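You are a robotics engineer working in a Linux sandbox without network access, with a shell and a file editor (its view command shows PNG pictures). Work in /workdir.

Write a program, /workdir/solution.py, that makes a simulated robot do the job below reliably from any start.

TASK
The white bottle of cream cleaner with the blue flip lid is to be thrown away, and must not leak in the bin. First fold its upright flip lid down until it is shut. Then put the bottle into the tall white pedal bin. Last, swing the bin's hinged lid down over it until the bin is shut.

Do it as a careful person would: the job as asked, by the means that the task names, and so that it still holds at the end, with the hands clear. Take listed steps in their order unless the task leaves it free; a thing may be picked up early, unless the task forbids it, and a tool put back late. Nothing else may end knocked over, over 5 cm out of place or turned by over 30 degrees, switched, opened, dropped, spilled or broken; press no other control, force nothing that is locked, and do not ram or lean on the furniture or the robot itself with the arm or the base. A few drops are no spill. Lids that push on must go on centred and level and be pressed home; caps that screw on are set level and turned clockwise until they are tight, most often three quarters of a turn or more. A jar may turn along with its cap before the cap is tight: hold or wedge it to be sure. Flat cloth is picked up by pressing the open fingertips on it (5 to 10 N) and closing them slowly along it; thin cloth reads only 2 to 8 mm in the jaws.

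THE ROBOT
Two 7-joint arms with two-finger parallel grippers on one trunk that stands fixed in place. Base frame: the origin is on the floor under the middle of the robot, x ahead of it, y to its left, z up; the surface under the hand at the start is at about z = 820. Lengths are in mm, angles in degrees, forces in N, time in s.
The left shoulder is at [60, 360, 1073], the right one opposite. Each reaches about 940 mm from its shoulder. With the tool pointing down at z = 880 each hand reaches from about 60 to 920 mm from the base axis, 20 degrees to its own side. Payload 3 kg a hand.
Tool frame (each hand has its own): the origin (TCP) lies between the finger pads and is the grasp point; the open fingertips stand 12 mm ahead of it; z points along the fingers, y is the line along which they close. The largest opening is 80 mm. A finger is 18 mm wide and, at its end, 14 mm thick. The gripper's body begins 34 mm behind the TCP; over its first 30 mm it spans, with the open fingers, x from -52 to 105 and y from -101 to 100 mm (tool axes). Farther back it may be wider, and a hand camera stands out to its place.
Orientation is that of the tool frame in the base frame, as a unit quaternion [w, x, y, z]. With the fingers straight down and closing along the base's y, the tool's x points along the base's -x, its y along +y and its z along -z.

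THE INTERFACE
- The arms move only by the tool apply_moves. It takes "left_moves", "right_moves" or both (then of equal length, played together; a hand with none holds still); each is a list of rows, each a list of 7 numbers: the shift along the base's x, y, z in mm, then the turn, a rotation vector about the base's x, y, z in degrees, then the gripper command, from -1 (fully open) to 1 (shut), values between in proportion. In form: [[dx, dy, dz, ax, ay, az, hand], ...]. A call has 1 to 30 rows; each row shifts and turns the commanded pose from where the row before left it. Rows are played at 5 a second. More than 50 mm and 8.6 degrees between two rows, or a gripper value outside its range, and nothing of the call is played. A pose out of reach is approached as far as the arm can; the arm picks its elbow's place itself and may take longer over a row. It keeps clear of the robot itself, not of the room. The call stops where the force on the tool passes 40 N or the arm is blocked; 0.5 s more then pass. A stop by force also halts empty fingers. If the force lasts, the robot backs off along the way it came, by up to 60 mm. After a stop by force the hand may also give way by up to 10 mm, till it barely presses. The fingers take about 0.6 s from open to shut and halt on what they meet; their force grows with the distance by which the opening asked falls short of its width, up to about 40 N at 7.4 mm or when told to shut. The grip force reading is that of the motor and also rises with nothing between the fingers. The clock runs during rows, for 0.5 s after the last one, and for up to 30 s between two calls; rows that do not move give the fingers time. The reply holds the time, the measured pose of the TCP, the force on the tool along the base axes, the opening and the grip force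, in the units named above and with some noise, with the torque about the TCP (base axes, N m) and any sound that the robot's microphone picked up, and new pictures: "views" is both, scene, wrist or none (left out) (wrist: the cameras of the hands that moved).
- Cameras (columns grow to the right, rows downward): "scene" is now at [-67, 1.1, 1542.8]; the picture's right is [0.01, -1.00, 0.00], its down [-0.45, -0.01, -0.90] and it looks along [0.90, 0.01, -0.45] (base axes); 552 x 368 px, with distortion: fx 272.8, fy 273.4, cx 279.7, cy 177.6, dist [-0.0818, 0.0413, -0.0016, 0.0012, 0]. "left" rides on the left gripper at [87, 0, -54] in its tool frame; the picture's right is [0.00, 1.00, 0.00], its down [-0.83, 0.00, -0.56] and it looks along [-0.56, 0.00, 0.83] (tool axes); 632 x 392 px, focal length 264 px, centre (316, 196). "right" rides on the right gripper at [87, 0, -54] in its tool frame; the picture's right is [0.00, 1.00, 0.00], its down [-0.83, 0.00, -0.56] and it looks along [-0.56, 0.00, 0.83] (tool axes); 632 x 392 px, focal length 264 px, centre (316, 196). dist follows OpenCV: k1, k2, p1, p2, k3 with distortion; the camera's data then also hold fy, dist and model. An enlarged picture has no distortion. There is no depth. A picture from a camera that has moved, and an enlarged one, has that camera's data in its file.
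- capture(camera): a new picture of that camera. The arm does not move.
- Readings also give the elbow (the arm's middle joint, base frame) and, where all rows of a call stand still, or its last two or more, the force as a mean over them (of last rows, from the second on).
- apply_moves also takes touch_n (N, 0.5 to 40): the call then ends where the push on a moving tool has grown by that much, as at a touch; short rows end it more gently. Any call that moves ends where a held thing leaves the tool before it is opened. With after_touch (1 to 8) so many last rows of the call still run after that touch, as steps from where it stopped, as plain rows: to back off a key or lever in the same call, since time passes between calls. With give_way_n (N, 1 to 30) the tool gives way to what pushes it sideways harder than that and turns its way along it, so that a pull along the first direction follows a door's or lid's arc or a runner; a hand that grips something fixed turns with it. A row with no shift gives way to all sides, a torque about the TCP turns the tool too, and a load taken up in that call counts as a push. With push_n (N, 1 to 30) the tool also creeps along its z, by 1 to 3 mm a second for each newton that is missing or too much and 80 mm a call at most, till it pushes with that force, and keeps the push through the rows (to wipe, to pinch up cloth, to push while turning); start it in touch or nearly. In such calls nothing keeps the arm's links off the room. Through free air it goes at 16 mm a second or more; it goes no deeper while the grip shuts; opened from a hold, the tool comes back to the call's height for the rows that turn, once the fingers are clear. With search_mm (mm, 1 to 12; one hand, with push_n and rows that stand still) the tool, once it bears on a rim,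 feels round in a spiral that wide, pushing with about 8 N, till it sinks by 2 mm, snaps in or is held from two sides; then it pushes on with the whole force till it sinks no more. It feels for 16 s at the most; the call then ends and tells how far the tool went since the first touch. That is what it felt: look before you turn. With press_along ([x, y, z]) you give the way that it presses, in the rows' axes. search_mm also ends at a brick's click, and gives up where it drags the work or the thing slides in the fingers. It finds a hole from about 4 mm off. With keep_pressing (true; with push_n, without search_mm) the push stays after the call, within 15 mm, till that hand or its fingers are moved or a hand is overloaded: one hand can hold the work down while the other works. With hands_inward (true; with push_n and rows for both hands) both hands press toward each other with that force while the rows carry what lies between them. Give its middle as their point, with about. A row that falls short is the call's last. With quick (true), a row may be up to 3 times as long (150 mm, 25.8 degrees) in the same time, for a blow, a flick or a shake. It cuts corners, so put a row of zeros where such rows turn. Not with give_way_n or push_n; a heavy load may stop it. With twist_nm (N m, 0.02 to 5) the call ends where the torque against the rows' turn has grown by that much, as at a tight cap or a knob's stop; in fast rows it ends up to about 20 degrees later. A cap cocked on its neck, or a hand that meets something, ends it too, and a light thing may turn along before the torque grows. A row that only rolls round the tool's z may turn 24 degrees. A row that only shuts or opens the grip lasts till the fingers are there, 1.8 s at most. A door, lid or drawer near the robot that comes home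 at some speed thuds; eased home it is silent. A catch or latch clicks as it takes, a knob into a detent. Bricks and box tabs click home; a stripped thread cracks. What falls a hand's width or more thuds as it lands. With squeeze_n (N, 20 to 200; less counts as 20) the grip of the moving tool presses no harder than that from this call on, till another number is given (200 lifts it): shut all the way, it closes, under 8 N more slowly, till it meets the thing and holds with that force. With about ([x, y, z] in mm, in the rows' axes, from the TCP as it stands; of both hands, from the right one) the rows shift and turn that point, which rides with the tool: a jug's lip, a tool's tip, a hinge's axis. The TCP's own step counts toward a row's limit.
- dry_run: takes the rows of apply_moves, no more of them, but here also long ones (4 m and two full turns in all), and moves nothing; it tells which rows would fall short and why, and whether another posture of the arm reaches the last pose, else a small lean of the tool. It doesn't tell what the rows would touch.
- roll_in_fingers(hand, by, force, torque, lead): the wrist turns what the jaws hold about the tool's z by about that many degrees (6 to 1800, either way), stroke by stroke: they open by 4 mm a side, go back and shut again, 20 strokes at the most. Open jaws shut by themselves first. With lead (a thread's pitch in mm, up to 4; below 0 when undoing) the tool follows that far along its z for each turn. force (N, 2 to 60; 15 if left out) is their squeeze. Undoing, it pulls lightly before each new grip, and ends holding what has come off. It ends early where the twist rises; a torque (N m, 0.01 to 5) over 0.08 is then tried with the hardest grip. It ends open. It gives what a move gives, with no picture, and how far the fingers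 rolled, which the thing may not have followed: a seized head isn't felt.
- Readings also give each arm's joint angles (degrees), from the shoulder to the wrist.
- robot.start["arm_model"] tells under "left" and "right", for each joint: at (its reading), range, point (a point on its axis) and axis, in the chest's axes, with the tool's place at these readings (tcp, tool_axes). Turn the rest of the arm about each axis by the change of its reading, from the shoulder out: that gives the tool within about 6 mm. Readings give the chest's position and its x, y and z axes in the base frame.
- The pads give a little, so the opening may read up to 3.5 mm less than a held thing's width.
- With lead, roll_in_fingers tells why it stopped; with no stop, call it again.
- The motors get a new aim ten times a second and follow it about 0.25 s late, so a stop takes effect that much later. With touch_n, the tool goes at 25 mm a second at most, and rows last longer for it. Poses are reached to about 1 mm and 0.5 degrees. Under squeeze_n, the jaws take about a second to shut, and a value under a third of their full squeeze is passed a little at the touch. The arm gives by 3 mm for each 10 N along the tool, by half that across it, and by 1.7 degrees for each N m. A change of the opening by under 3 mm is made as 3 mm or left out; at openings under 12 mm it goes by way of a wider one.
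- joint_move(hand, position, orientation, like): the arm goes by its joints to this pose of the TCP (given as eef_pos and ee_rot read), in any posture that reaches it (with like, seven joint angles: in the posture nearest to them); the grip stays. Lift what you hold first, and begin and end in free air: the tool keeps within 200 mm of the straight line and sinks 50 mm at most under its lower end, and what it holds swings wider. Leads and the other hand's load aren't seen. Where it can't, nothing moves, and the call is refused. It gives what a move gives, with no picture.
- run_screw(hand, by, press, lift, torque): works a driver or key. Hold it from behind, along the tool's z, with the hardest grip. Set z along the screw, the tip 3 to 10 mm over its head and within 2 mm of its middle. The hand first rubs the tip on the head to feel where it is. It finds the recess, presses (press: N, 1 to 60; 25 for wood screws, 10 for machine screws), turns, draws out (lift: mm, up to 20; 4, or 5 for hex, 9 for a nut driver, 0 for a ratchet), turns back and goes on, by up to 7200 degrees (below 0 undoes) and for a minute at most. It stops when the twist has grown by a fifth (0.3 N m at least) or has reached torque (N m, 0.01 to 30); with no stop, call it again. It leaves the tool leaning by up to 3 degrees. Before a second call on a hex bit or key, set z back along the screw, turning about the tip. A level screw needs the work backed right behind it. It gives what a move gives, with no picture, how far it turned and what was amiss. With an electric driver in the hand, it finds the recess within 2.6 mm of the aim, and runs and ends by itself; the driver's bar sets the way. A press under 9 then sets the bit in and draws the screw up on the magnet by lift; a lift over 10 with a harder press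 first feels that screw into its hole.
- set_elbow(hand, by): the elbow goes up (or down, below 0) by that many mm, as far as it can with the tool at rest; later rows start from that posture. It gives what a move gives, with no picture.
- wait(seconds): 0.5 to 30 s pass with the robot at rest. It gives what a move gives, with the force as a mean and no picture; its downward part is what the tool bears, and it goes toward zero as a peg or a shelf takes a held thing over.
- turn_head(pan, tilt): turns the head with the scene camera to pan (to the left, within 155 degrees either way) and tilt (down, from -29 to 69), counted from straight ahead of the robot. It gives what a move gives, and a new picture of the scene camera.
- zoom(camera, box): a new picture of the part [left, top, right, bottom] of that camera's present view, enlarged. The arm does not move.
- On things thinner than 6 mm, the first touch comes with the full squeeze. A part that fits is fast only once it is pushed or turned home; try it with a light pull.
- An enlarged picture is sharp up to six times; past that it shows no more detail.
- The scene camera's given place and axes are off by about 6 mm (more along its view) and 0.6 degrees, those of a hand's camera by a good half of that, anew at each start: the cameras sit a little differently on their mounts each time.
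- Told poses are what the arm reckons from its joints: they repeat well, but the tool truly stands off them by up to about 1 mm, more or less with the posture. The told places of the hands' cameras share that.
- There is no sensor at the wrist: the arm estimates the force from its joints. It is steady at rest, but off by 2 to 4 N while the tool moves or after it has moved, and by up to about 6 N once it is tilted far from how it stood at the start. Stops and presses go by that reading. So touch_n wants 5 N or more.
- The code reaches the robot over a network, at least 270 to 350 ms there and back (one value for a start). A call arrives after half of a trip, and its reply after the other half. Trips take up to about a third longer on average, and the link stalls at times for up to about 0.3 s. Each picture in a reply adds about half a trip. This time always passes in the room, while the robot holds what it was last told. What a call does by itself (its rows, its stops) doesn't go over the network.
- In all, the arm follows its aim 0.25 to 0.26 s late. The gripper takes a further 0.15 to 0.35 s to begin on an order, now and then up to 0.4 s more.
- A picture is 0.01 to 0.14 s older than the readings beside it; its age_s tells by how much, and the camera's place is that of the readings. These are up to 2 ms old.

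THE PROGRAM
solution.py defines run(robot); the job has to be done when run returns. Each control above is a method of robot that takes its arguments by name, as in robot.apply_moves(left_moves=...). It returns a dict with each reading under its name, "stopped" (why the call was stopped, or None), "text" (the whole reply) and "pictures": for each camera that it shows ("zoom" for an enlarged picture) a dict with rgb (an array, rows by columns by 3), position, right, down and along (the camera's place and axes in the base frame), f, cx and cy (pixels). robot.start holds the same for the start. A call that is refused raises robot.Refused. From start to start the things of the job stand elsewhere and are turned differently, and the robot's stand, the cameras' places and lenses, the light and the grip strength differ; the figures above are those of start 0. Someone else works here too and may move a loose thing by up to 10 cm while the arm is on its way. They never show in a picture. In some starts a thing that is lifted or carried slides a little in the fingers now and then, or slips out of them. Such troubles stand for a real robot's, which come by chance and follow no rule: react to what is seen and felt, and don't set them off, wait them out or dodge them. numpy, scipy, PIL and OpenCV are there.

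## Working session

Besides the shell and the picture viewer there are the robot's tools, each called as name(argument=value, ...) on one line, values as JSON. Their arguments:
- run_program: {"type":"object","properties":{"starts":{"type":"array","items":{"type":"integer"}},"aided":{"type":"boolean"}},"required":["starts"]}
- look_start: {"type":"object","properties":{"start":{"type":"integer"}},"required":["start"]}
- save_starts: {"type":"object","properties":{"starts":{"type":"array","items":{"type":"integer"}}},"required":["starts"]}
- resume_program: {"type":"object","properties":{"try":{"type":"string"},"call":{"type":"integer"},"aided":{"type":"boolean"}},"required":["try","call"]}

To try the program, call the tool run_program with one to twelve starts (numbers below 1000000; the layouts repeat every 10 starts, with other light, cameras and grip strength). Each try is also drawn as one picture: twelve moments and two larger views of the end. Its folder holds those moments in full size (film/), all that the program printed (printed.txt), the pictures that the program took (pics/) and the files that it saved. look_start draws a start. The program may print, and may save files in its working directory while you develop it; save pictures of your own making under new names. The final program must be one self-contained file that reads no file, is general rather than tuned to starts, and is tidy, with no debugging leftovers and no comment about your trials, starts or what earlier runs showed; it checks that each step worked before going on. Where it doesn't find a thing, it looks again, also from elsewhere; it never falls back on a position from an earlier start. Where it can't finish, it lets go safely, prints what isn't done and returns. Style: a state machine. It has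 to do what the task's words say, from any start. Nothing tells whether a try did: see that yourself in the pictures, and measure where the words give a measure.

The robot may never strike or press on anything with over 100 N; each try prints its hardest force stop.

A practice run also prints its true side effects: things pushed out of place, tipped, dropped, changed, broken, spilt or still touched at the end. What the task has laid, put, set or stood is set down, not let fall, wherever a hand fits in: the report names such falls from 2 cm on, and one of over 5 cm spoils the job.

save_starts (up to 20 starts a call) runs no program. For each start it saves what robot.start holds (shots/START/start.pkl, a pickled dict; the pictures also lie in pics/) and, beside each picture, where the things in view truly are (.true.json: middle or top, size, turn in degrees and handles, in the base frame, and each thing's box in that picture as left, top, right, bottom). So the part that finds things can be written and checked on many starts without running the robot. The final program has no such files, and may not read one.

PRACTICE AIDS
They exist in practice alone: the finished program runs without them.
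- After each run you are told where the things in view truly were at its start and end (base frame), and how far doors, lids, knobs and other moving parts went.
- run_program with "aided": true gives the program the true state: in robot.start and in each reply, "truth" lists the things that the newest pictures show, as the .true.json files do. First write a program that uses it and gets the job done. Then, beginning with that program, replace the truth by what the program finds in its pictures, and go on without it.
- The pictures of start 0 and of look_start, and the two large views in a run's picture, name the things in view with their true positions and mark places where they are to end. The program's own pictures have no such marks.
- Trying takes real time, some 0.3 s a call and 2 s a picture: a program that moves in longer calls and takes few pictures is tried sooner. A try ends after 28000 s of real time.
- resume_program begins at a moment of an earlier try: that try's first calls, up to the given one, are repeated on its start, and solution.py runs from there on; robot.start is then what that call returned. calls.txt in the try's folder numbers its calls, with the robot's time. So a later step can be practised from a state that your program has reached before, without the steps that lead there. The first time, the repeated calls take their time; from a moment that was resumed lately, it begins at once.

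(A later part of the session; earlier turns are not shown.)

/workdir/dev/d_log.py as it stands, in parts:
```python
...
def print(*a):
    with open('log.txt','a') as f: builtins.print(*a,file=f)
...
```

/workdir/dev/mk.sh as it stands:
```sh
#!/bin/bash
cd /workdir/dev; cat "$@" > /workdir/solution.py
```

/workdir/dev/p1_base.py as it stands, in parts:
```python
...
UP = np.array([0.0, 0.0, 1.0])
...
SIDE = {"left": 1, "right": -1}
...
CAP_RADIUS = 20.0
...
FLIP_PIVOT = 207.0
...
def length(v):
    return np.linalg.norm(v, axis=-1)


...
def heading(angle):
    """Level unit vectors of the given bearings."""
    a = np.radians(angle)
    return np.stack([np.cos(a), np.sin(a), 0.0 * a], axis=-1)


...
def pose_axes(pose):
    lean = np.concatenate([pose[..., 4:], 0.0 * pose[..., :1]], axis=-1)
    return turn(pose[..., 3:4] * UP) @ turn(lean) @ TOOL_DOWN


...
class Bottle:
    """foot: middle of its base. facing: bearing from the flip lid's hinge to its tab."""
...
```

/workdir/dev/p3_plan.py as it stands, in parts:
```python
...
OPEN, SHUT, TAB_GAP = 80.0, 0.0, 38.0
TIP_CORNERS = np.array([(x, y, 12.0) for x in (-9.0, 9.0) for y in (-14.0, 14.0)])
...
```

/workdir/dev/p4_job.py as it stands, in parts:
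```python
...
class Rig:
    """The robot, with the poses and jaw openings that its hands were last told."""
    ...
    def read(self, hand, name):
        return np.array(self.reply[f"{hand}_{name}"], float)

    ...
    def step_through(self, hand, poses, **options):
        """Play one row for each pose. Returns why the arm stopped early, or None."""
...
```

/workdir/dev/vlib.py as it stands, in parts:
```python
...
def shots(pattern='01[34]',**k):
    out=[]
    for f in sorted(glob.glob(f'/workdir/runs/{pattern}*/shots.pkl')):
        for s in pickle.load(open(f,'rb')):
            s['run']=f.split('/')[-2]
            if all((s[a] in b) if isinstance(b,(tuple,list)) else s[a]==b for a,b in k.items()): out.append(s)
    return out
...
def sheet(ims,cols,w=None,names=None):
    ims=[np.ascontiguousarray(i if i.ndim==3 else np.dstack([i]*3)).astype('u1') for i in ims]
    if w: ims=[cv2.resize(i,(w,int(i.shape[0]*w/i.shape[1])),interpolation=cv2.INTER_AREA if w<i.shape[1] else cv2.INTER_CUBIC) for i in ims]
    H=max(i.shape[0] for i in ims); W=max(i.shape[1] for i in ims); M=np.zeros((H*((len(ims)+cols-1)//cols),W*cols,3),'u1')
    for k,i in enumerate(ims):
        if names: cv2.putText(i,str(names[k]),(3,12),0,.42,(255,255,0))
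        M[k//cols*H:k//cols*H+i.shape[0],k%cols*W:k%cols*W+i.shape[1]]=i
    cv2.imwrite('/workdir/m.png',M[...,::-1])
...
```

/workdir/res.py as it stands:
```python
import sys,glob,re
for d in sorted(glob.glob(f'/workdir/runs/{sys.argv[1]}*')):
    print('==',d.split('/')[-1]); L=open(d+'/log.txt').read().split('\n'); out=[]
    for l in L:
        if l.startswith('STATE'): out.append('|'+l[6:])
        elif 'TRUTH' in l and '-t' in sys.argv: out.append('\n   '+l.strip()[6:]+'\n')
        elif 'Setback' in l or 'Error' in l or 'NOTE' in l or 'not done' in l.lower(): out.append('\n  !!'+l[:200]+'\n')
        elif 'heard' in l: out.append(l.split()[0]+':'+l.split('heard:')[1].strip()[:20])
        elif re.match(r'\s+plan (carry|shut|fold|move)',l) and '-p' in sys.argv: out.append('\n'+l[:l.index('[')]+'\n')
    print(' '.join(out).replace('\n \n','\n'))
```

View /workdir/m.png

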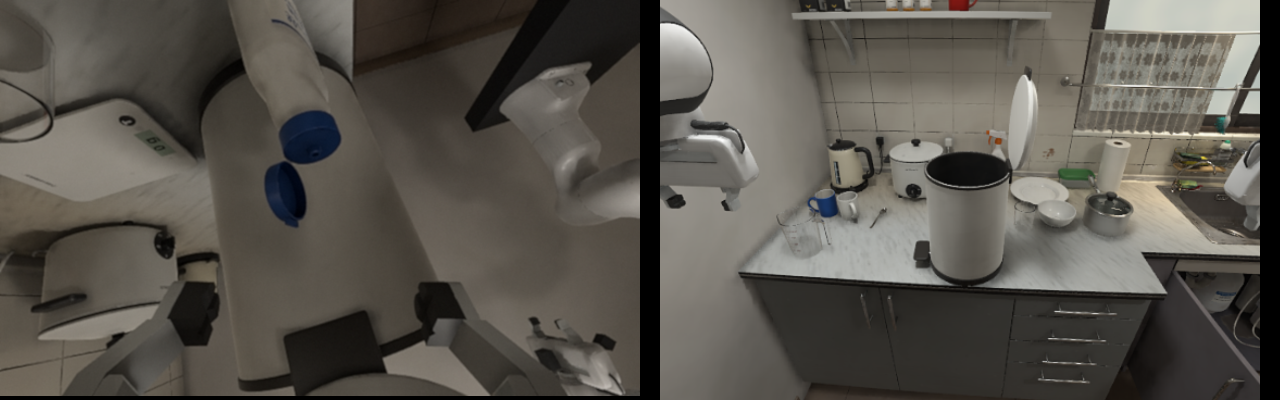

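```bash
cd /workdir/dev; cat > e16.py <<'EOF'
import json
def run(robot):
    rig=Rig(robot); h='right'; rig.jaws[h]=SHUT
    bot=Bottle(np.array([718.3,-154.7,820.]),198.,101.)
    facing=heading(bot.facing); pivot=bot.foot-CAP_RADIUS*facing+FLIP_PIVOT*UP
    pose=rig.poses[h].copy(); corners=TIP_CORNERS@pose_axes(pose).T
    lead,drop=(corners@facing).max(),-(corners@UP).min()
    print(pose,lead,drop,corners@facing,corners@UP,corners@np.cross(UP,facing))
    print((pose[:3]-pivot)@facing+lead,(pose[:3]-pivot)@UP-drop)
    pts=np.array([(-31,28),(-17,28),(10,28),(20,26),(30,20),(36,15)]); d=np.r_[0,np.cumsum(length(np.diff(pts,axis=0)))]
    for i,t in enumerate(np.arange(12,d[-1],4.)):
        a,z=np.interp(t,d,pts[:,0]),np.interp(t,d,pts[:,1])
        p=pose.copy(); p[:3]=pivot+(a-lead)*facing+(z+drop)*UP
        rig.step_through(h,p[None],views='wrist' if i%2==0 else 'scene')
        T={t['name']:t for t in rig.reply['truth']}
        b=T.get('cream cleaner',{}); print(round(a),round(z),b.get('centre'),b.get('tilt'),b.get('yaw'),T.get('cream cleaner flip lid',{}).get('now'))
        if b.get('tilt',0)>8: break
EOF
./mk.sh p1_base.py p2_vision.py p3_plan.py p4_job.py e16.py
```

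```text
(no output)
```

resume_program(try="021_start41", call=14, aided=true)

```text
start 41: the program crashed; ended at 30 s after 0 calls; force stops 0; side effects: none; picture: runs/022_start41/film.png
truly, at the start (base frame, mm): cream cleaner flip lid middle [744.0, -149.0, 1046.0], turned to 100.0 degrees (shut 0.0, open 150.0); cream cleaner middle [718.0, -158.0, 923.0], turned -72.0 degrees; pedal bin middle [742.0, 44.0, 992.0], turned -176.0 degrees; pedal bin lid middle [752.0, -104.0, 1294.0], turned to 94.0 degrees (shut 0.0, open 94.0)
truly, at the end (base frame, mm): cream cleaner flip lid middle [744.0, -149.0, 1046.0], turned to 100.0 degrees (shut 0.0, open 150.0); cream cleaner middle [718.0, -158.0, 923.0], turned -72.0 degrees; pedal bin middle [742.0, 44.0, 992.0], turned -176.0 degrees; pedal bin lid middle [752.0, -104.0, 1294.0], turned to 94.0 degrees (shut 0.0, open 94.0); tumbler middle [950.0, -170.0, 866.0], turned -90.0 degrees; kitchen scale tare button middle [924.0, -55.0, 839.0], slid to -0.0 (shut 0.0, open 2.0); cereal bowl middle [980.0, -300.0, 854.0], turned -90.0 degrees; kitchen scale middle [1010.0, 0.0, 829.0], turned -90.0 degrees; pedal middle [732.0, 194.0, 859.0], turned to -0.0 degrees (shut 0.0, open 6.0); saucepan lid middle [982.0, -500.0, 935.0], turned 0.0 degrees
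truly, parts that move: cream cleaner flip lid turns from 0 (shut) to 150 (open) degrees: 100 at the start, 100 to 100 on the way, 100 at the end; pedal bin lid turns from 0 (shut) to 94 (open) degrees: 94 at the start, 94 to 94 on the way, 94 at the end; kitchen scale tare button slides from 0 (shut) to 2 (open) mm: -0 at the start, -0 to -0 on the way, -0 at the end; pedal turns from 0 (shut) to 6 (open) degrees: -0 at the start, -0 to -0 on the way, -0 at the end
Traceback (most recent call last):
  File "solution.py", line 1323, in run
    rig=Rig(robot); h='right'; rig.jaws[h]=SHUT
  File "solution.py", line 960, in __init__
    self.view_of(hand, robot.start["pictures"][hand], calibrate=True)
                       ~~~~~~~~~~~~~~~~~~~~~~~^^^^^^
KeyError: 'left'
```

```bash
cd /workdir/dev; cat > d_resume.py <<'EOF'

# ---- dev: resumed starts have no pictures ----
_run2=run
def run(robot):
    robot.start['pictures']={h:robot.capture(camera=h)['pictures'][h] for h in SIDE}
    _run2(robot)
EOF
./mk.sh p1_base.py p2_vision.py p3_plan.py p4_job.py e16.py d_resume.py
```

```text
(no output)
```

resume_program(try="021_start41", call=14, aided=true)

```text
start 41: the program ran to its end; ended at 44 s after 12 calls; force stops 0; side effects: cream cleaner lid is still touched; picture: runs/023_start41/film.png
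truly, at the start (base frame, mm): cream cleaner flip lid middle [744.0, -149.0, 1046.0], turned to 100.0 degrees (shut 0.0, open 150.0); cream cleaner middle [718.0, -158.0, 923.0], turned -72.0 degrees; pedal bin middle [742.0, 44.0, 992.0], turned -176.0 degrees; pedal bin lid middle [752.0, -104.0, 1294.0], turned to 94.0 degrees (shut 0.0, open 94.0)
truly, at the end (base frame, mm): cream cleaner flip lid middle [715.0, -160.0, 1047.0], turned to 122.4 degrees (shut 0.0, open 150.0); cream cleaner middle [702.0, -164.0, 924.0], turned -72.0 degrees; pedal bin middle [742.0, 44.0, 992.0], turned -176.0 degrees; pedal bin lid middle [752.0, -104.0, 1294.0], turned to 94.0 degrees (shut 0.0, open 94.0); tumbler middle [950.0, -170.0, 866.0], turned -90.0 degrees; kitchen scale tare button middle [924.0, -55.0, 839.0], slid to -0.0 (shut 0.0, open 2.0); cereal bowl middle [980.0, -300.0, 854.0], turned -90.0 degrees; kitchen scale middle [1010.0, 0.0, 829.0], turned -90.0 degrees; pedal middle [732.0, 194.0, 859.0], turned to -0.0 degrees (shut 0.0, open 6.0)
truly, parts that move: cream cleaner flip lid turns from 0 (shut) to 150 (open) degrees: 100 at the start, 94.1 to 123.2 on the way, 122.4 at the end; pedal bin lid turns from 0 (shut) to 94 (open) degrees: 94 at the start, 94 to 94 on the way, 94 at the end; kitchen scale tare button slides from 0 (shut) to 2 (open) mm: -0 at the start, -0 to -0 on the way, -0 at the end; pedal turns from 0 (shut) to 6 (open) degrees: -0 at the start, -0 to -0 on the way, -0 at the end
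[ 782.8        -134.3        1074.5          76.11065052   18.70798138
  -32.13057378] 16.4246176077971 18.518196158188474 [-16.84965321   7.00822533  -7.43326093  16.42461761] [ -9.11773655  -0.60355195 -18.51819616 -10.00401156] [ -7.34547936 -19.27486713   4.77734686  -7.1520409 ]
-31.222474378489228 28.981803841811526
-19 28 [718.0, -158.0, 923.0] 0 -72.0 100.0
-15 28 [718.0, -158.0, 923.0] 0 -72.0 100.0
-11 28 [718.0, -158.0, 923.0] 0 -72.0 100.0
-7 28 [717.0, -158.0, 923.0] 1 -72.0 97.4
-3 28 [716.0, -158.0, 923.0] 1 -72.0 94.1
1 28 [715.0, -159.0, 923.0] 2 -72.0 94.9
5 28 [709.0, -161.0, 924.0] 5 -72.0 110.1
9 28 [706.0, -162.0, 924.0] 7 -72.0 116.3
13 27 [705.0, -163.0, 924.0] 8 -72.0 118.4
17 27 [702.0, -164.0, 924.0] 10 -72.0 123.2
```

```bash
cd /workdir/dev; cat > e17.py <<'EOF'
def run(robot):
    rig=Rig(robot); h='right'; rig.jaws[h]=SHUT
    bot=Bottle(np.array([718.,-158.,820.]),198.,100.)
    facing=heading(bot.facing); pivot=bot.foot-CAP_RADIUS*facing+FLIP_PIVOT*UP
    pose=rig.poses[h].copy(); corners=TIP_CORNERS@pose_axes(pose).T
    lead=corners[(corners@facing).argmax()]
    def at(th,r,n=8.5):
        c,s,_=heading(th); p=pose.copy(); p[:3]=pivot+r*(c*facing+s*UP)+n*(c*UP-s*facing)-lead; return p
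    th=100.
    for r in (13.,17.,21.,26.,32.):
        rig.step_through(h,np.array([at(th,r,20.)]*2))
        for k in (0,1,2,3):
            rig.step_through(h,np.array([at(th,r,8.5-2*k),at(th,r,8.5-2*k)]),views='scene')
            T={t['name']:t for t in rig.reply['truth']}
            b=T.get('cream cleaner',{}); now=T.get('cream cleaner flip lid',{}).get('now'); print(r,k,b.get('centre'),b.get('tilt'),now)
        rig.step_through(h,np.array([at(th,r,8.5-2*k) for k in (2,1,0,-1,-2,-4)]),views='scene')
        T={t['name']:t for t in rig.reply['truth']}; th=T['cream cleaner flip lid']['now']; print('->',th,T['cream cleaner']['centre'])
EOF
./mk.sh p1_base.py p2_vision.py p3_plan.py p4_job.py e17.py d_resume.py
```

```text
(no output)
```

resume_program(try="021_start41", call=14, aided=true)

```text
start 41: the program ran to its end; ended at 77 s after 32 calls; force stops 0; side effects: none; picture: runs/024_start41/film.png
truly, at the start (base frame, mm): cream cleaner flip lid middle [744.0, -149.0, 1046.0], turned to 100.0 degrees (shut 0.0, open 150.0); cream cleaner middle [718.0, -158.0, 923.0], turned -72.0 degrees; pedal bin middle [742.0, 44.0, 992.0], turned -176.0 degrees; pedal bin lid middle [752.0, -104.0, 1294.0], turned to 94.0 degrees (shut 0.0, open 94.0)
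truly, at the end (base frame, mm): cream cleaner flip lid middle [719.0, -158.0, 1035.0], turned to 13.3 degrees (shut 0.0, open 150.0); cream cleaner middle [718.0, -158.0, 923.0], turned -72.0 degrees; pedal bin middle [742.0, 44.0, 992.0], turned -176.0 degrees; pedal bin lid middle [752.0, -104.0, 1294.0], turned to 94.0 degrees (shut 0.0, open 94.0); tumbler middle [950.0, -170.0, 866.0], turned -90.0 degrees; kitchen scale tare button middle [924.0, -55.0, 839.0], slid to -0.0 (shut 0.0, open 2.0); cereal bowl middle [980.0, -300.0, 854.0], turned -90.0 degrees; kitchen scale middle [1010.0, 0.0, 829.0], turned -90.0 degrees; pedal middle [732.0, 194.0, 859.0], turned to -0.0 degrees (shut 0.0, open 6.0); saucepan lid middle [982.0, -500.0, 935.0], turned 0.0 degrees
truly, parts that move: cream cleaner flip lid turns from 0 (shut) to 150 (open) degrees: 100 at the start, 13.3 to 100 on the way, 13.3 at the end; pedal bin lid turns from 0 (shut) to 94 (open) degrees: 94 at the start, 94 to 94 on the way, 94 at the end; kitchen scale tare button slides from 0 (shut) to 2 (open) mm: -0 at the start, -0 to -0 on the way, -0 at the end; pedal turns from 0 (shut) to 6 (open) degrees: -0 at the start, -0 to -0 on the way, -0 at the end; top drawer of the left unit slides from 0 (shut) to 635 (open) mm: 0 at the start, 0 to 0 on the way, 0 at the end
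13.0 0 [718.0, -158.0, 923.0] 0 82.5
13.0 1 [718.0, -158.0, 923.0] 0 80.4
13.0 2 [718.0, -158.0, 923.0] 0 78.7
13.0 3 [718.0, -158.0, 923.0] 0 74.7
-> 74.7 [718.0, -158.0, 923.0]
17.0 0 [718.0, -158.0, 923.0] 0 74.7
17.0 1 [718.0, -158.0, 923.0] 0 73.6
17.0 2 [718.0, -158.0, 923.0] 0 64.2
17.0 3 [718.0, -158.0, 923.0] 0 57.5
-> 57.5 [718.0, -158.0, 923.0]
21.0 0 [718.0, -158.0, 923.0] 0 57.5
21.0 1 [718.0, -158.0, 923.0] 0 54.3
21.0 2 [718.0, -158.0, 923.0] 0 47.3
21.0 3 [718.0, -158.0, 923.0] 0 42.3
-> 42.3 [718.0, -158.0, 923.0]
26.0 0 [718.0, -158.0, 923.0] 0 42.0
26.0 1 [718.0, -158.0, 923.0] 0 38.0
26.0 2 [718.0, -158.0, 923.0] 0 32.3
26.0 3 [718.0, -158.0, 923.0] 0 29.0
-> 29.0 [718.0, -158.0, 923.0]
32.0 0 [718.0, -158.0, 923.0] 0 28.9
32.0 1 [718.0, -158.0, 923.0] 0 24.0
32.0 2 [718.0, -158.0, 923.0] 0 19.5
32.0 3 [718.0, -158.0, 923.0] 0 13.4
-> 13.3 [718.0, -158.0, 923.0]
```

```bash
cd /workdir; sed -n '/STATE shut_bin/,$p' runs/021_start42/log.txt | cut -c1-200; grep -h "plan shut_bin" runs/021_start25/log.txt | cut -c1-170; python3 res.py 021_start4[23] | grep -o "shut_bin.*"; grep -c "heard: thud" runs/021*/log.txt | tr '\n' ' '
```

```text
STATE shut_bin
    plan shut_bin left cost 24.7 fault 0.0 t 2.7 start:24 reach:25 swing:6 settle:6 leave:23 [-1, 13, -1, 48, -18, -15, 87, 32, -5] q [-5, 6, 7, 64, 43, 86, 94]
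    plan shut_bin right cost 12.9 fault 0.0 t 2.9 start:27 reach:11 swing:7 settle:7 leave:19 [0, 36, 30, 72, -5, -10, 60, 22, 9] q [14, 14, 9, 72, 67, 68, 96]
  #33 [84.0] left 8r p [ 299.8  431.  1300.1] F [-1.1, -1.2, -1.3] w 79.9 0.1 q [-3, -51, -7, 127, -5, 104, -9] 
  #34 [88.4] right 17r p [ 653.3   25.8 1425.7] F [0.0, -2.8, -2.3] w 79.5 0.0 q [14, 14, 8, 72, 67, 68, 95] 
  #35 [90.6] right 3r p [ 650.9   91.8 1404. ] F [-0.3, -1.2, -1.5] w 79.5 0.0 q [19, 18, 10, 70, 65, 60, 97] 
  #36 [92.0] right 1r p [ 650.8   91.8 1404. ] F [0.6, -1.4, -2.0] w 37.7 0.1 q [19, 18, 10, 70, 65, 60, 96] 
  #37 [98.8] right 30r p [ 377.1  121.5 1236.1] F [0.3, -2.3, -2.4] w 37.7 0.2 q [35, -18, 26, 130, 94, 10, 19] 
        TRUTH bottle [503.0, 143.0, 947.0] tilt 0 flip -0.0 bin [500.0, 140.0] -90.0 lid 11.3
  #38 [100.1] right 2r p [ 369.3  121.5 1212.3] F [0.2, -1.7, -2.4] w 37.7 1.0 q [34, -16, 29, 129, 110, 6, 1] 
        TRUTH bottle [503.0, 143.0, 947.0] tilt 0 flip -0.0 bin [500.0, 140.0] -90.0 lid 5.8
  #39 [105.1] right 21r p [ 363.4  122.  1176.4] F [0.1, -2.2, -1.2] w 37.7 0.1 q [22, -16, 40, 128, 137, 6, -30]  heard: thud
        TRUTH bottle [503.0, 143.0, 947.0] tilt 0 flip -0.0 bin [500.0, 140.0] -90.0 lid -0.0
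  #40 [107.3] right 3r p [ 302.6   87.3 1176.1] F [1.3, -1.9, -1.8] w 37.7 0.0 q [30, -28, 37, 138, 138, 6, -23] 
    plan route right cost 2.2 fault 0.0 t 1.0 route:51  q [24, -56, -18, 126, -16, 108, 9]
  #41 [113.5] right 18r p [ 299.4 -429.9 1301.1] F [-0.1, 0.4, -1.4] w 79.5 0.2 q [19, -54, -16, 126, -14, 107, 5] 
    EST [506.2 142.3 844. ] 204 0 | [501.8 139.3 820. ] 1.0 94.0
STATE find_bin
  #42 capture {'camera': 'scene'}
    EST [506.2 142.3 844. ] 204 0 | [501.8 139.3 820. ] 1.0 0.0
Done.
    plan shut_bin left cost 121.6 fault 318.5 t 2.8 start:21 reach:-37 swing:-14 settle:-28 leave:-36 [0, 90, 47, -35, -32, -25, 59, -3, 16] q [-26, 28, 41, 41, 7, 67, -4
    plan shut_bin right cost 85.9 fault 8.3 t 3.1 start:41 reach:21 swing:-6 settle:3 leave:28 [0, 90, 82, 95, -32, 13, 59, 6, 7] q [11, 37, 20, 57, 87, 30, 100]
    plan shut_bin left cost 41.9 fault 0.0 t 2.8 start:26 reach:13 swing:4 settle:5 leave:23 [-1, 61, 63, 94, -22, -4, 34, 27, -10] q [-45, 53, 71, 55, 38, 61, 99]
    plan shut_bin right cost 92.5 fault 5.5 t 3.0 start:40 reach:21 swing:-4 settle:3 leave:28 [0, 87, 80, 95, -32, 8, 58, 5, 0] q [11, 37, 19, 57, 87, 30, 96]
shut_bin #39:thud |find_bin
shut_bin |find_bin
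runs/021_start25/log.txt:0 runs/021_start33/log.txt:0 runs/021_start34/log.txt:0 runs/021_start35/log.txt:0 runs/021_start36/log.txt:0 runs/021_start37/log.txt:0 runs/021_start38/log.txt:0 runs/021_start39/log.txt:1 runs/021_start40/log.txt:0 runs/021_start41/log.txt:1 runs/021_start42/log.txt:1 runs/021_start43/log.txt:0 
```

```bash
cd /workdir/dev; cat > e18.py <<'EOF'
def run(robot):
    h=[h for h in ('left','right') if robot.start[h+'_grip_width']<60][0]
    for i in range(4):
        o=robot.apply_moves(**{h+'_moves':[[0,0,4,0,0,0,1]]*10},views='scene')
        T={t['name']:t for t in o['truth']}
        print(o['t'],o[h+'_eef_pos'],o[h+'_grip_width'],o[h+'_grasp_force'],T['cream cleaner']['centre'],o['stopped'])
        if o['stopped']: break
EOF
./mk.sh e18.py
```

```text
(no output)
```

resume_program(try="021_start37", call=25, aided=true)

```text
start 37: the program ran to its end; ended at 54 s after 1 calls; force stops 0; side effects: none; picture: runs/025_start37/film.png
truly, at the start (base frame, mm): cream cleaner flip lid middle [459.0, -282.0, 1046.0], turned to 100.0 degrees (shut 0.0, open 150.0); cream cleaner middle [476.0, -260.0, 923.0], turned 142.0 degrees; pedal bin middle [484.0, 119.0, 992.0], turned 176.0 degrees; pedal bin lid middle [475.0, -29.0, 1294.0], turned to 94.0 degrees (shut 0.0, open 94.0)
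truly, at the end (base frame, mm): cream cleaner flip lid middle [472.0, -259.0, 1030.0], turned to -0.0 degrees (shut 0.0, open 150.0); cream cleaner middle [472.0, -259.0, 923.0], turned 141.0 degrees; pedal bin middle [484.0, 119.0, 992.0], turned 176.0 degrees; pedal bin lid middle [475.0, -29.0, 1294.0], turned to 94.0 degrees (shut 0.0, open 94.0); tumbler middle [700.0, -270.0, 866.0], turned -90.0 degrees; cereal bowl middle [730.0, -400.0, 854.0], turned -90.0 degrees; kitchen scale middle [760.0, -100.0, 829.0], turned -90.0 degrees; saucepan lid middle [732.0, -600.0, 935.0], turned 0.0 degrees
truly, parts that move: cream cleaner flip lid turns from 0 (shut) to 150 (open) degrees: 100 at the start, -0 to 100 on the way, -0 at the end; pedal bin lid turns from 0 (shut) to 94 (open) degrees: 94 at the start, 94 to 94 on the way, 94 at the end; kitchen scale tare button slides from 0 (shut) to 2 (open) mm: -0 at the start, -0 to -0 on the way, -0 at the end; top drawer of the left unit slides from 0 (shut) to 635 (open) mm: 0 at the start, 0 to 0 on the way, 0 at the end
53.9 [477.5, -260.1, 1054.7] 0.0 19.9 [472.0, -260.0, 923.0] stopped in row 10 (right hand): the held thing left the tool; the commanded pose is now the measured one
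```

```bash
cd /workdir; grep -l "left the tool" runs/*/*.txt | tr '\n' ' '; for f in $(grep -l "left the tool" runs/0{0,1}[0-7]*/log.txt runs/00[89]*/log.txt 2>/dev/null| sort -u); do echo == $f; grep -B2 -A1 "left the tool" $f | cut -c1-200 | head -9; done
```

```text
runs/005_start2/printed.txt runs/006_start2/printed.txt runs/006_start9/printed.txt runs/008_start12/log.txt runs/008_start9/log.txt runs/014_start4/log.txt runs/014_start6/log.txt runs/015_start4/log.txt runs/016_start6/log.txt runs/018_start25/log.txt runs/018_start28/log.txt runs/021_start35/log.txt runs/021_start37/log.txt runs/021_start39/log.txt runs/021_start40/log.txt runs/025_start37/printed.txt == runs/008_start12/log.txt
[31.7]  right p [ 428.6 -287.3 1200.5] err [-0.4 -0.3  0.5] F [-0.9, -1.2, -8.7] w 38.6 0.6 q [3, -34, 7, 132, 4, 82, 26] |  []
    rel [ -0.6   0.3 -83.5] 0 -0.0
[32.5]  right p [ 428.7 -286.1 1208.4] err [ -0.3   0.9 -51.6] F [-0.1, -1.4, -1.7] w 0.0 31.2 q [3, -33, 7, 130, 4, 83, 27] | stopped in row 1 (right hand): the held thing left the tool; the comma ['
    rel [-192.7   92.1 -385.4] 134 -0.0
== runs/008_start9/log.txt
[29.2]  right p [ 491.3 -186.1 1059.4] err [-0.7 -0.1 -0.6] F [1.3, -0.4, -6.8] w 38.8 41.3 q [19, -13, 3, 135, 0, 58, -47] |  []
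    rel [  0.7  -1.9 -79.4] 1 -0.0
[30.6]  right p [ 492.6 -185.8 1140.4] err [0.6 0.2 0.4] F [-0.4, 0.8, -0.2] w 0.0 31.5 q [19, -17, 3, 127, 1, 70, -48] | stopped in row 2 (right hand): the held thing left the tool; the comma ['heard
    rel [ -26.6   15.8 -216.4] 6 133.5
== runs/014_start4/log.txt
  #34 [81.0] left 5r p [ 631.7 -141.1 1015. ] F [-0.5, -0.7, 1.3] w 80.0 0.1 q [13, 50, 48, 67, -42, 74, 62] 
  #35 [82.4] left 1r p [ 632.2 -140.6 1014.6] F [-0.2, 0.2, 1.2] w 39.4 42.9 q [13, 50, 48, 67, -42, 74, 62] 
  #36 [83.9] left 30r p [ 624.5 -126.6 1152.7] F [-0.1, -0.1, 1.6] w 0.0 32.3 q [16, 46, 52, 53, -40, 90, 56] stopped in row 4 (left hand): the held thing left the tool; the commanded pose i
        TRUTH bottle [632.0, -138.0, 923.0] tilt 0 flip -0.0 bin [670.0, 237.0] -96.0 lid 94.0
Setback in put_in_bin: stopped in row 4 (left hand): the held thing left the tool; the commanded pose is now the measured one
STATE get_clear
== runs/014_start6/log.txt
  #23 [53.6] right 5r p [ 696.1 -201.7 1016.5] F [-0.4, -1.0, 1.0] w 79.7 0.1 q [5, 18, 11, 104, -13, 52, 54] 
  #24 [55.5] right 1r p [ 696.3 -202.1 1016.1] F [-0.5, -1.1, 0.5] w 39.2 21.0 q [5, 18, 11, 104, -13, 52, 54] 
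  #25 [57.1] right 30r p [ 687.8 -197.6 1158.9] F [-0.2, -0.1, -0.3] w 0.0 16.1 q [6, 12, 12, 93, -10, 69, 48] stopped in row 4 (right hand): the held thing left the tool; the commanded pose 
        TRUTH bottle [696.0, -209.0, 923.0] tilt 0 flip -0.0 bin [680.0, 86.0] -11.0 lid 94.0
Setback in put_in_bin: stopped in row 4 (right hand): the held thing left the tool; the commanded pose is now the measured one
STATE get_clear
== runs/015_start4/log.txt
[103.9] grip left p [ 633.1 -141.4 1035.4] err None F [-0.8, 0.6, 1.3] w 79.4 0.1 q [14, 48, 46, 66, -39, 75, 61] |  ['stops so far: 1, the hardest at 40 N']
[105.5] grip left p [ 633.  -141.5 1035.1] err None F [-0.7, 0.7, 1.4] w 39.4 43.1 q [14, 48, 46, 66, -39, 75, 61] |  ['stops so far: 1, the hardest at 40 N']
[106.9] up 48 left p [ 631.3 -140.  1090.3] err [ -1.    0.7 -20.1] F [-1.4, 0.2, 1.2] w 0.0 33.1 q [17, 47, 46, 58, -37, 83, 58] | stopped in row 2 (left hand): the held thing left the tool; the comm
[108.7] grip left p [ 631.4 -140.  1090.1] err None F [-0.9, 0.3, 1.5] w 79.6 0.1 q [17, 47, 46, 58, -37, 83, 58] |  ['stops so far: 1, the hardest at 40 N']
== runs/016_start6/log.txt
[57.7] up 10 right p [ 696.1 -201.9 1084.1] err [ -0.1   0.3 -27.7] F [0.3, -0.2, -1.3] w 0.0 15.8 q [5, 15, 11, 99, -11, 60, 52] | stopped in row 8 (right hand): the held thing left the tool; the com
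[59.3] grip right p [ 696.1 -201.9 1084.3] err None F [0.6, -0.1, -1.3] w 79.9 0.0 q [5, 15, 11, 99, -11, 60, 52] |  []
--
[71.0] grip right p [ 696.  -202.8 1016. ] err None F [0.4, -0.2, 0.0] w 39.2 21.0 q [6, 18, 10, 105, -12, 51, 53] |  []
[73.8] up 10 right p [ 695.4 -203.3 1111.4] err [-0.6 -0.3 -0.4] F [0.8, -0.4, -7.8] w 39.2 20.8 q [6, 14, 10, 97, -10, 64, 51] |  []
[75.7] down right p [ 696.3 -202.2 1016.9] err [0.3 0.8 1.1] F [-0.4, 0.0, 1.0] w 0.0 17.3 q [7, 18, 10, 104, -12, 52, 53] | stopped in row 5 (right hand): the held thing left the tool; the comma []
[77.3] grip right p [ 696.2 -202.3 1016.6] err None F [-0.6, -0.6, 0.7] w 79.7 0.1 q [7, 18, 10, 104, -12, 52, 53] |  []
[79.2] grip right p [ 696.3 -202.1 1016.6] err None F [-0.5, 0.1, 0.1] w 39.2 20.5 q [7, 18, 10, 104, -12, 52, 53] |  []
[80.6] up 48 right p [ 696.2 -203.4 1111.6] err [ 0.2 -0.4 -0.2] F [-0.3, -0.7, -0.2] w 0.0 16.3 q [7, 14, 10, 96, -10, 64, 51] | stopped in row 2 (right hand): the held thing left the tool; the comma
```

View /workdir/runs/021_start39/film/05_185s.png

```text
The path /workdir/runs/021_start39/film/05_185s.png does not exist. Please provide a valid path.
```

```bash
cd /workdir/dev; cat > e19.py <<'EOF'
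exec(open('/workdir/dev/vlib.py').read())
S=[s for s in shots('021_start39') if s['call']>26][:8]
for s in S: print(s['state'],s['call'],s['cam'],s['zoom'])
print(S[3]['truth']['cream cleaner'],S[3]['truth']['cream cleaner flip lid'])
sheet([S[i]['pic']['rgb'] for i in (2,3,4,7)],2)
EOF
python3 e19.py; ls /workdir/runs/021_start39/pics | head -30 | tr '\n' ' '; du -sh /workdir/runs; df -h /workdir | tail -1
```

```text
find_bin 29 scene False
find_bin 30 scene True
look_into_bin 32 left False
find_bottle 34 scene False
find_bottle 35 scene True
find_bottle 36 scene True
find_bottle 37 scene False
find_bottle 38 scene True
{'name': 'cream cleaner', 'centre': [378.0, 113.0, 843.0], 'size': [80.0, 46.0, 205.0], 'yaw': -170.0, 'tilt': 90, 'foot_top_z': [818.0, 867.0]} {'name': 'cream cleaner flip lid', 'centre': [359.0, 219.0, 842.0], 'handles': [[360.0, 215.0, 820.0]], 'moves': 'turns', 'axis': [0.98, 0.18, 0.04], 'pivot': [359.0, 215.0, 862.0], 'now': -0.0, 'shut_open': [0.0, 150.0]}
000_left.json 000_left.png 000_right.json 000_right.png 000_scene.json 000_scene.png 003_scene.json 003_scene.png 004_zoom.json 004_zoom.png 006_left.json 006_left.png 009_scene.json 009_scene.png 010_zoom.json 010_zoom.png 012_right.json 012_right.png 023_right.json 023_right.png 026_right.json 026_right.png 028_scene.json 028_scene.png 035_scene.json 035_scene.png 036_zoom.json 036_zoom.png 038_left.json 038_left.png 1.2G	/workdir/runs
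/dev/vda        252G  2.6G   79G   4% /
```

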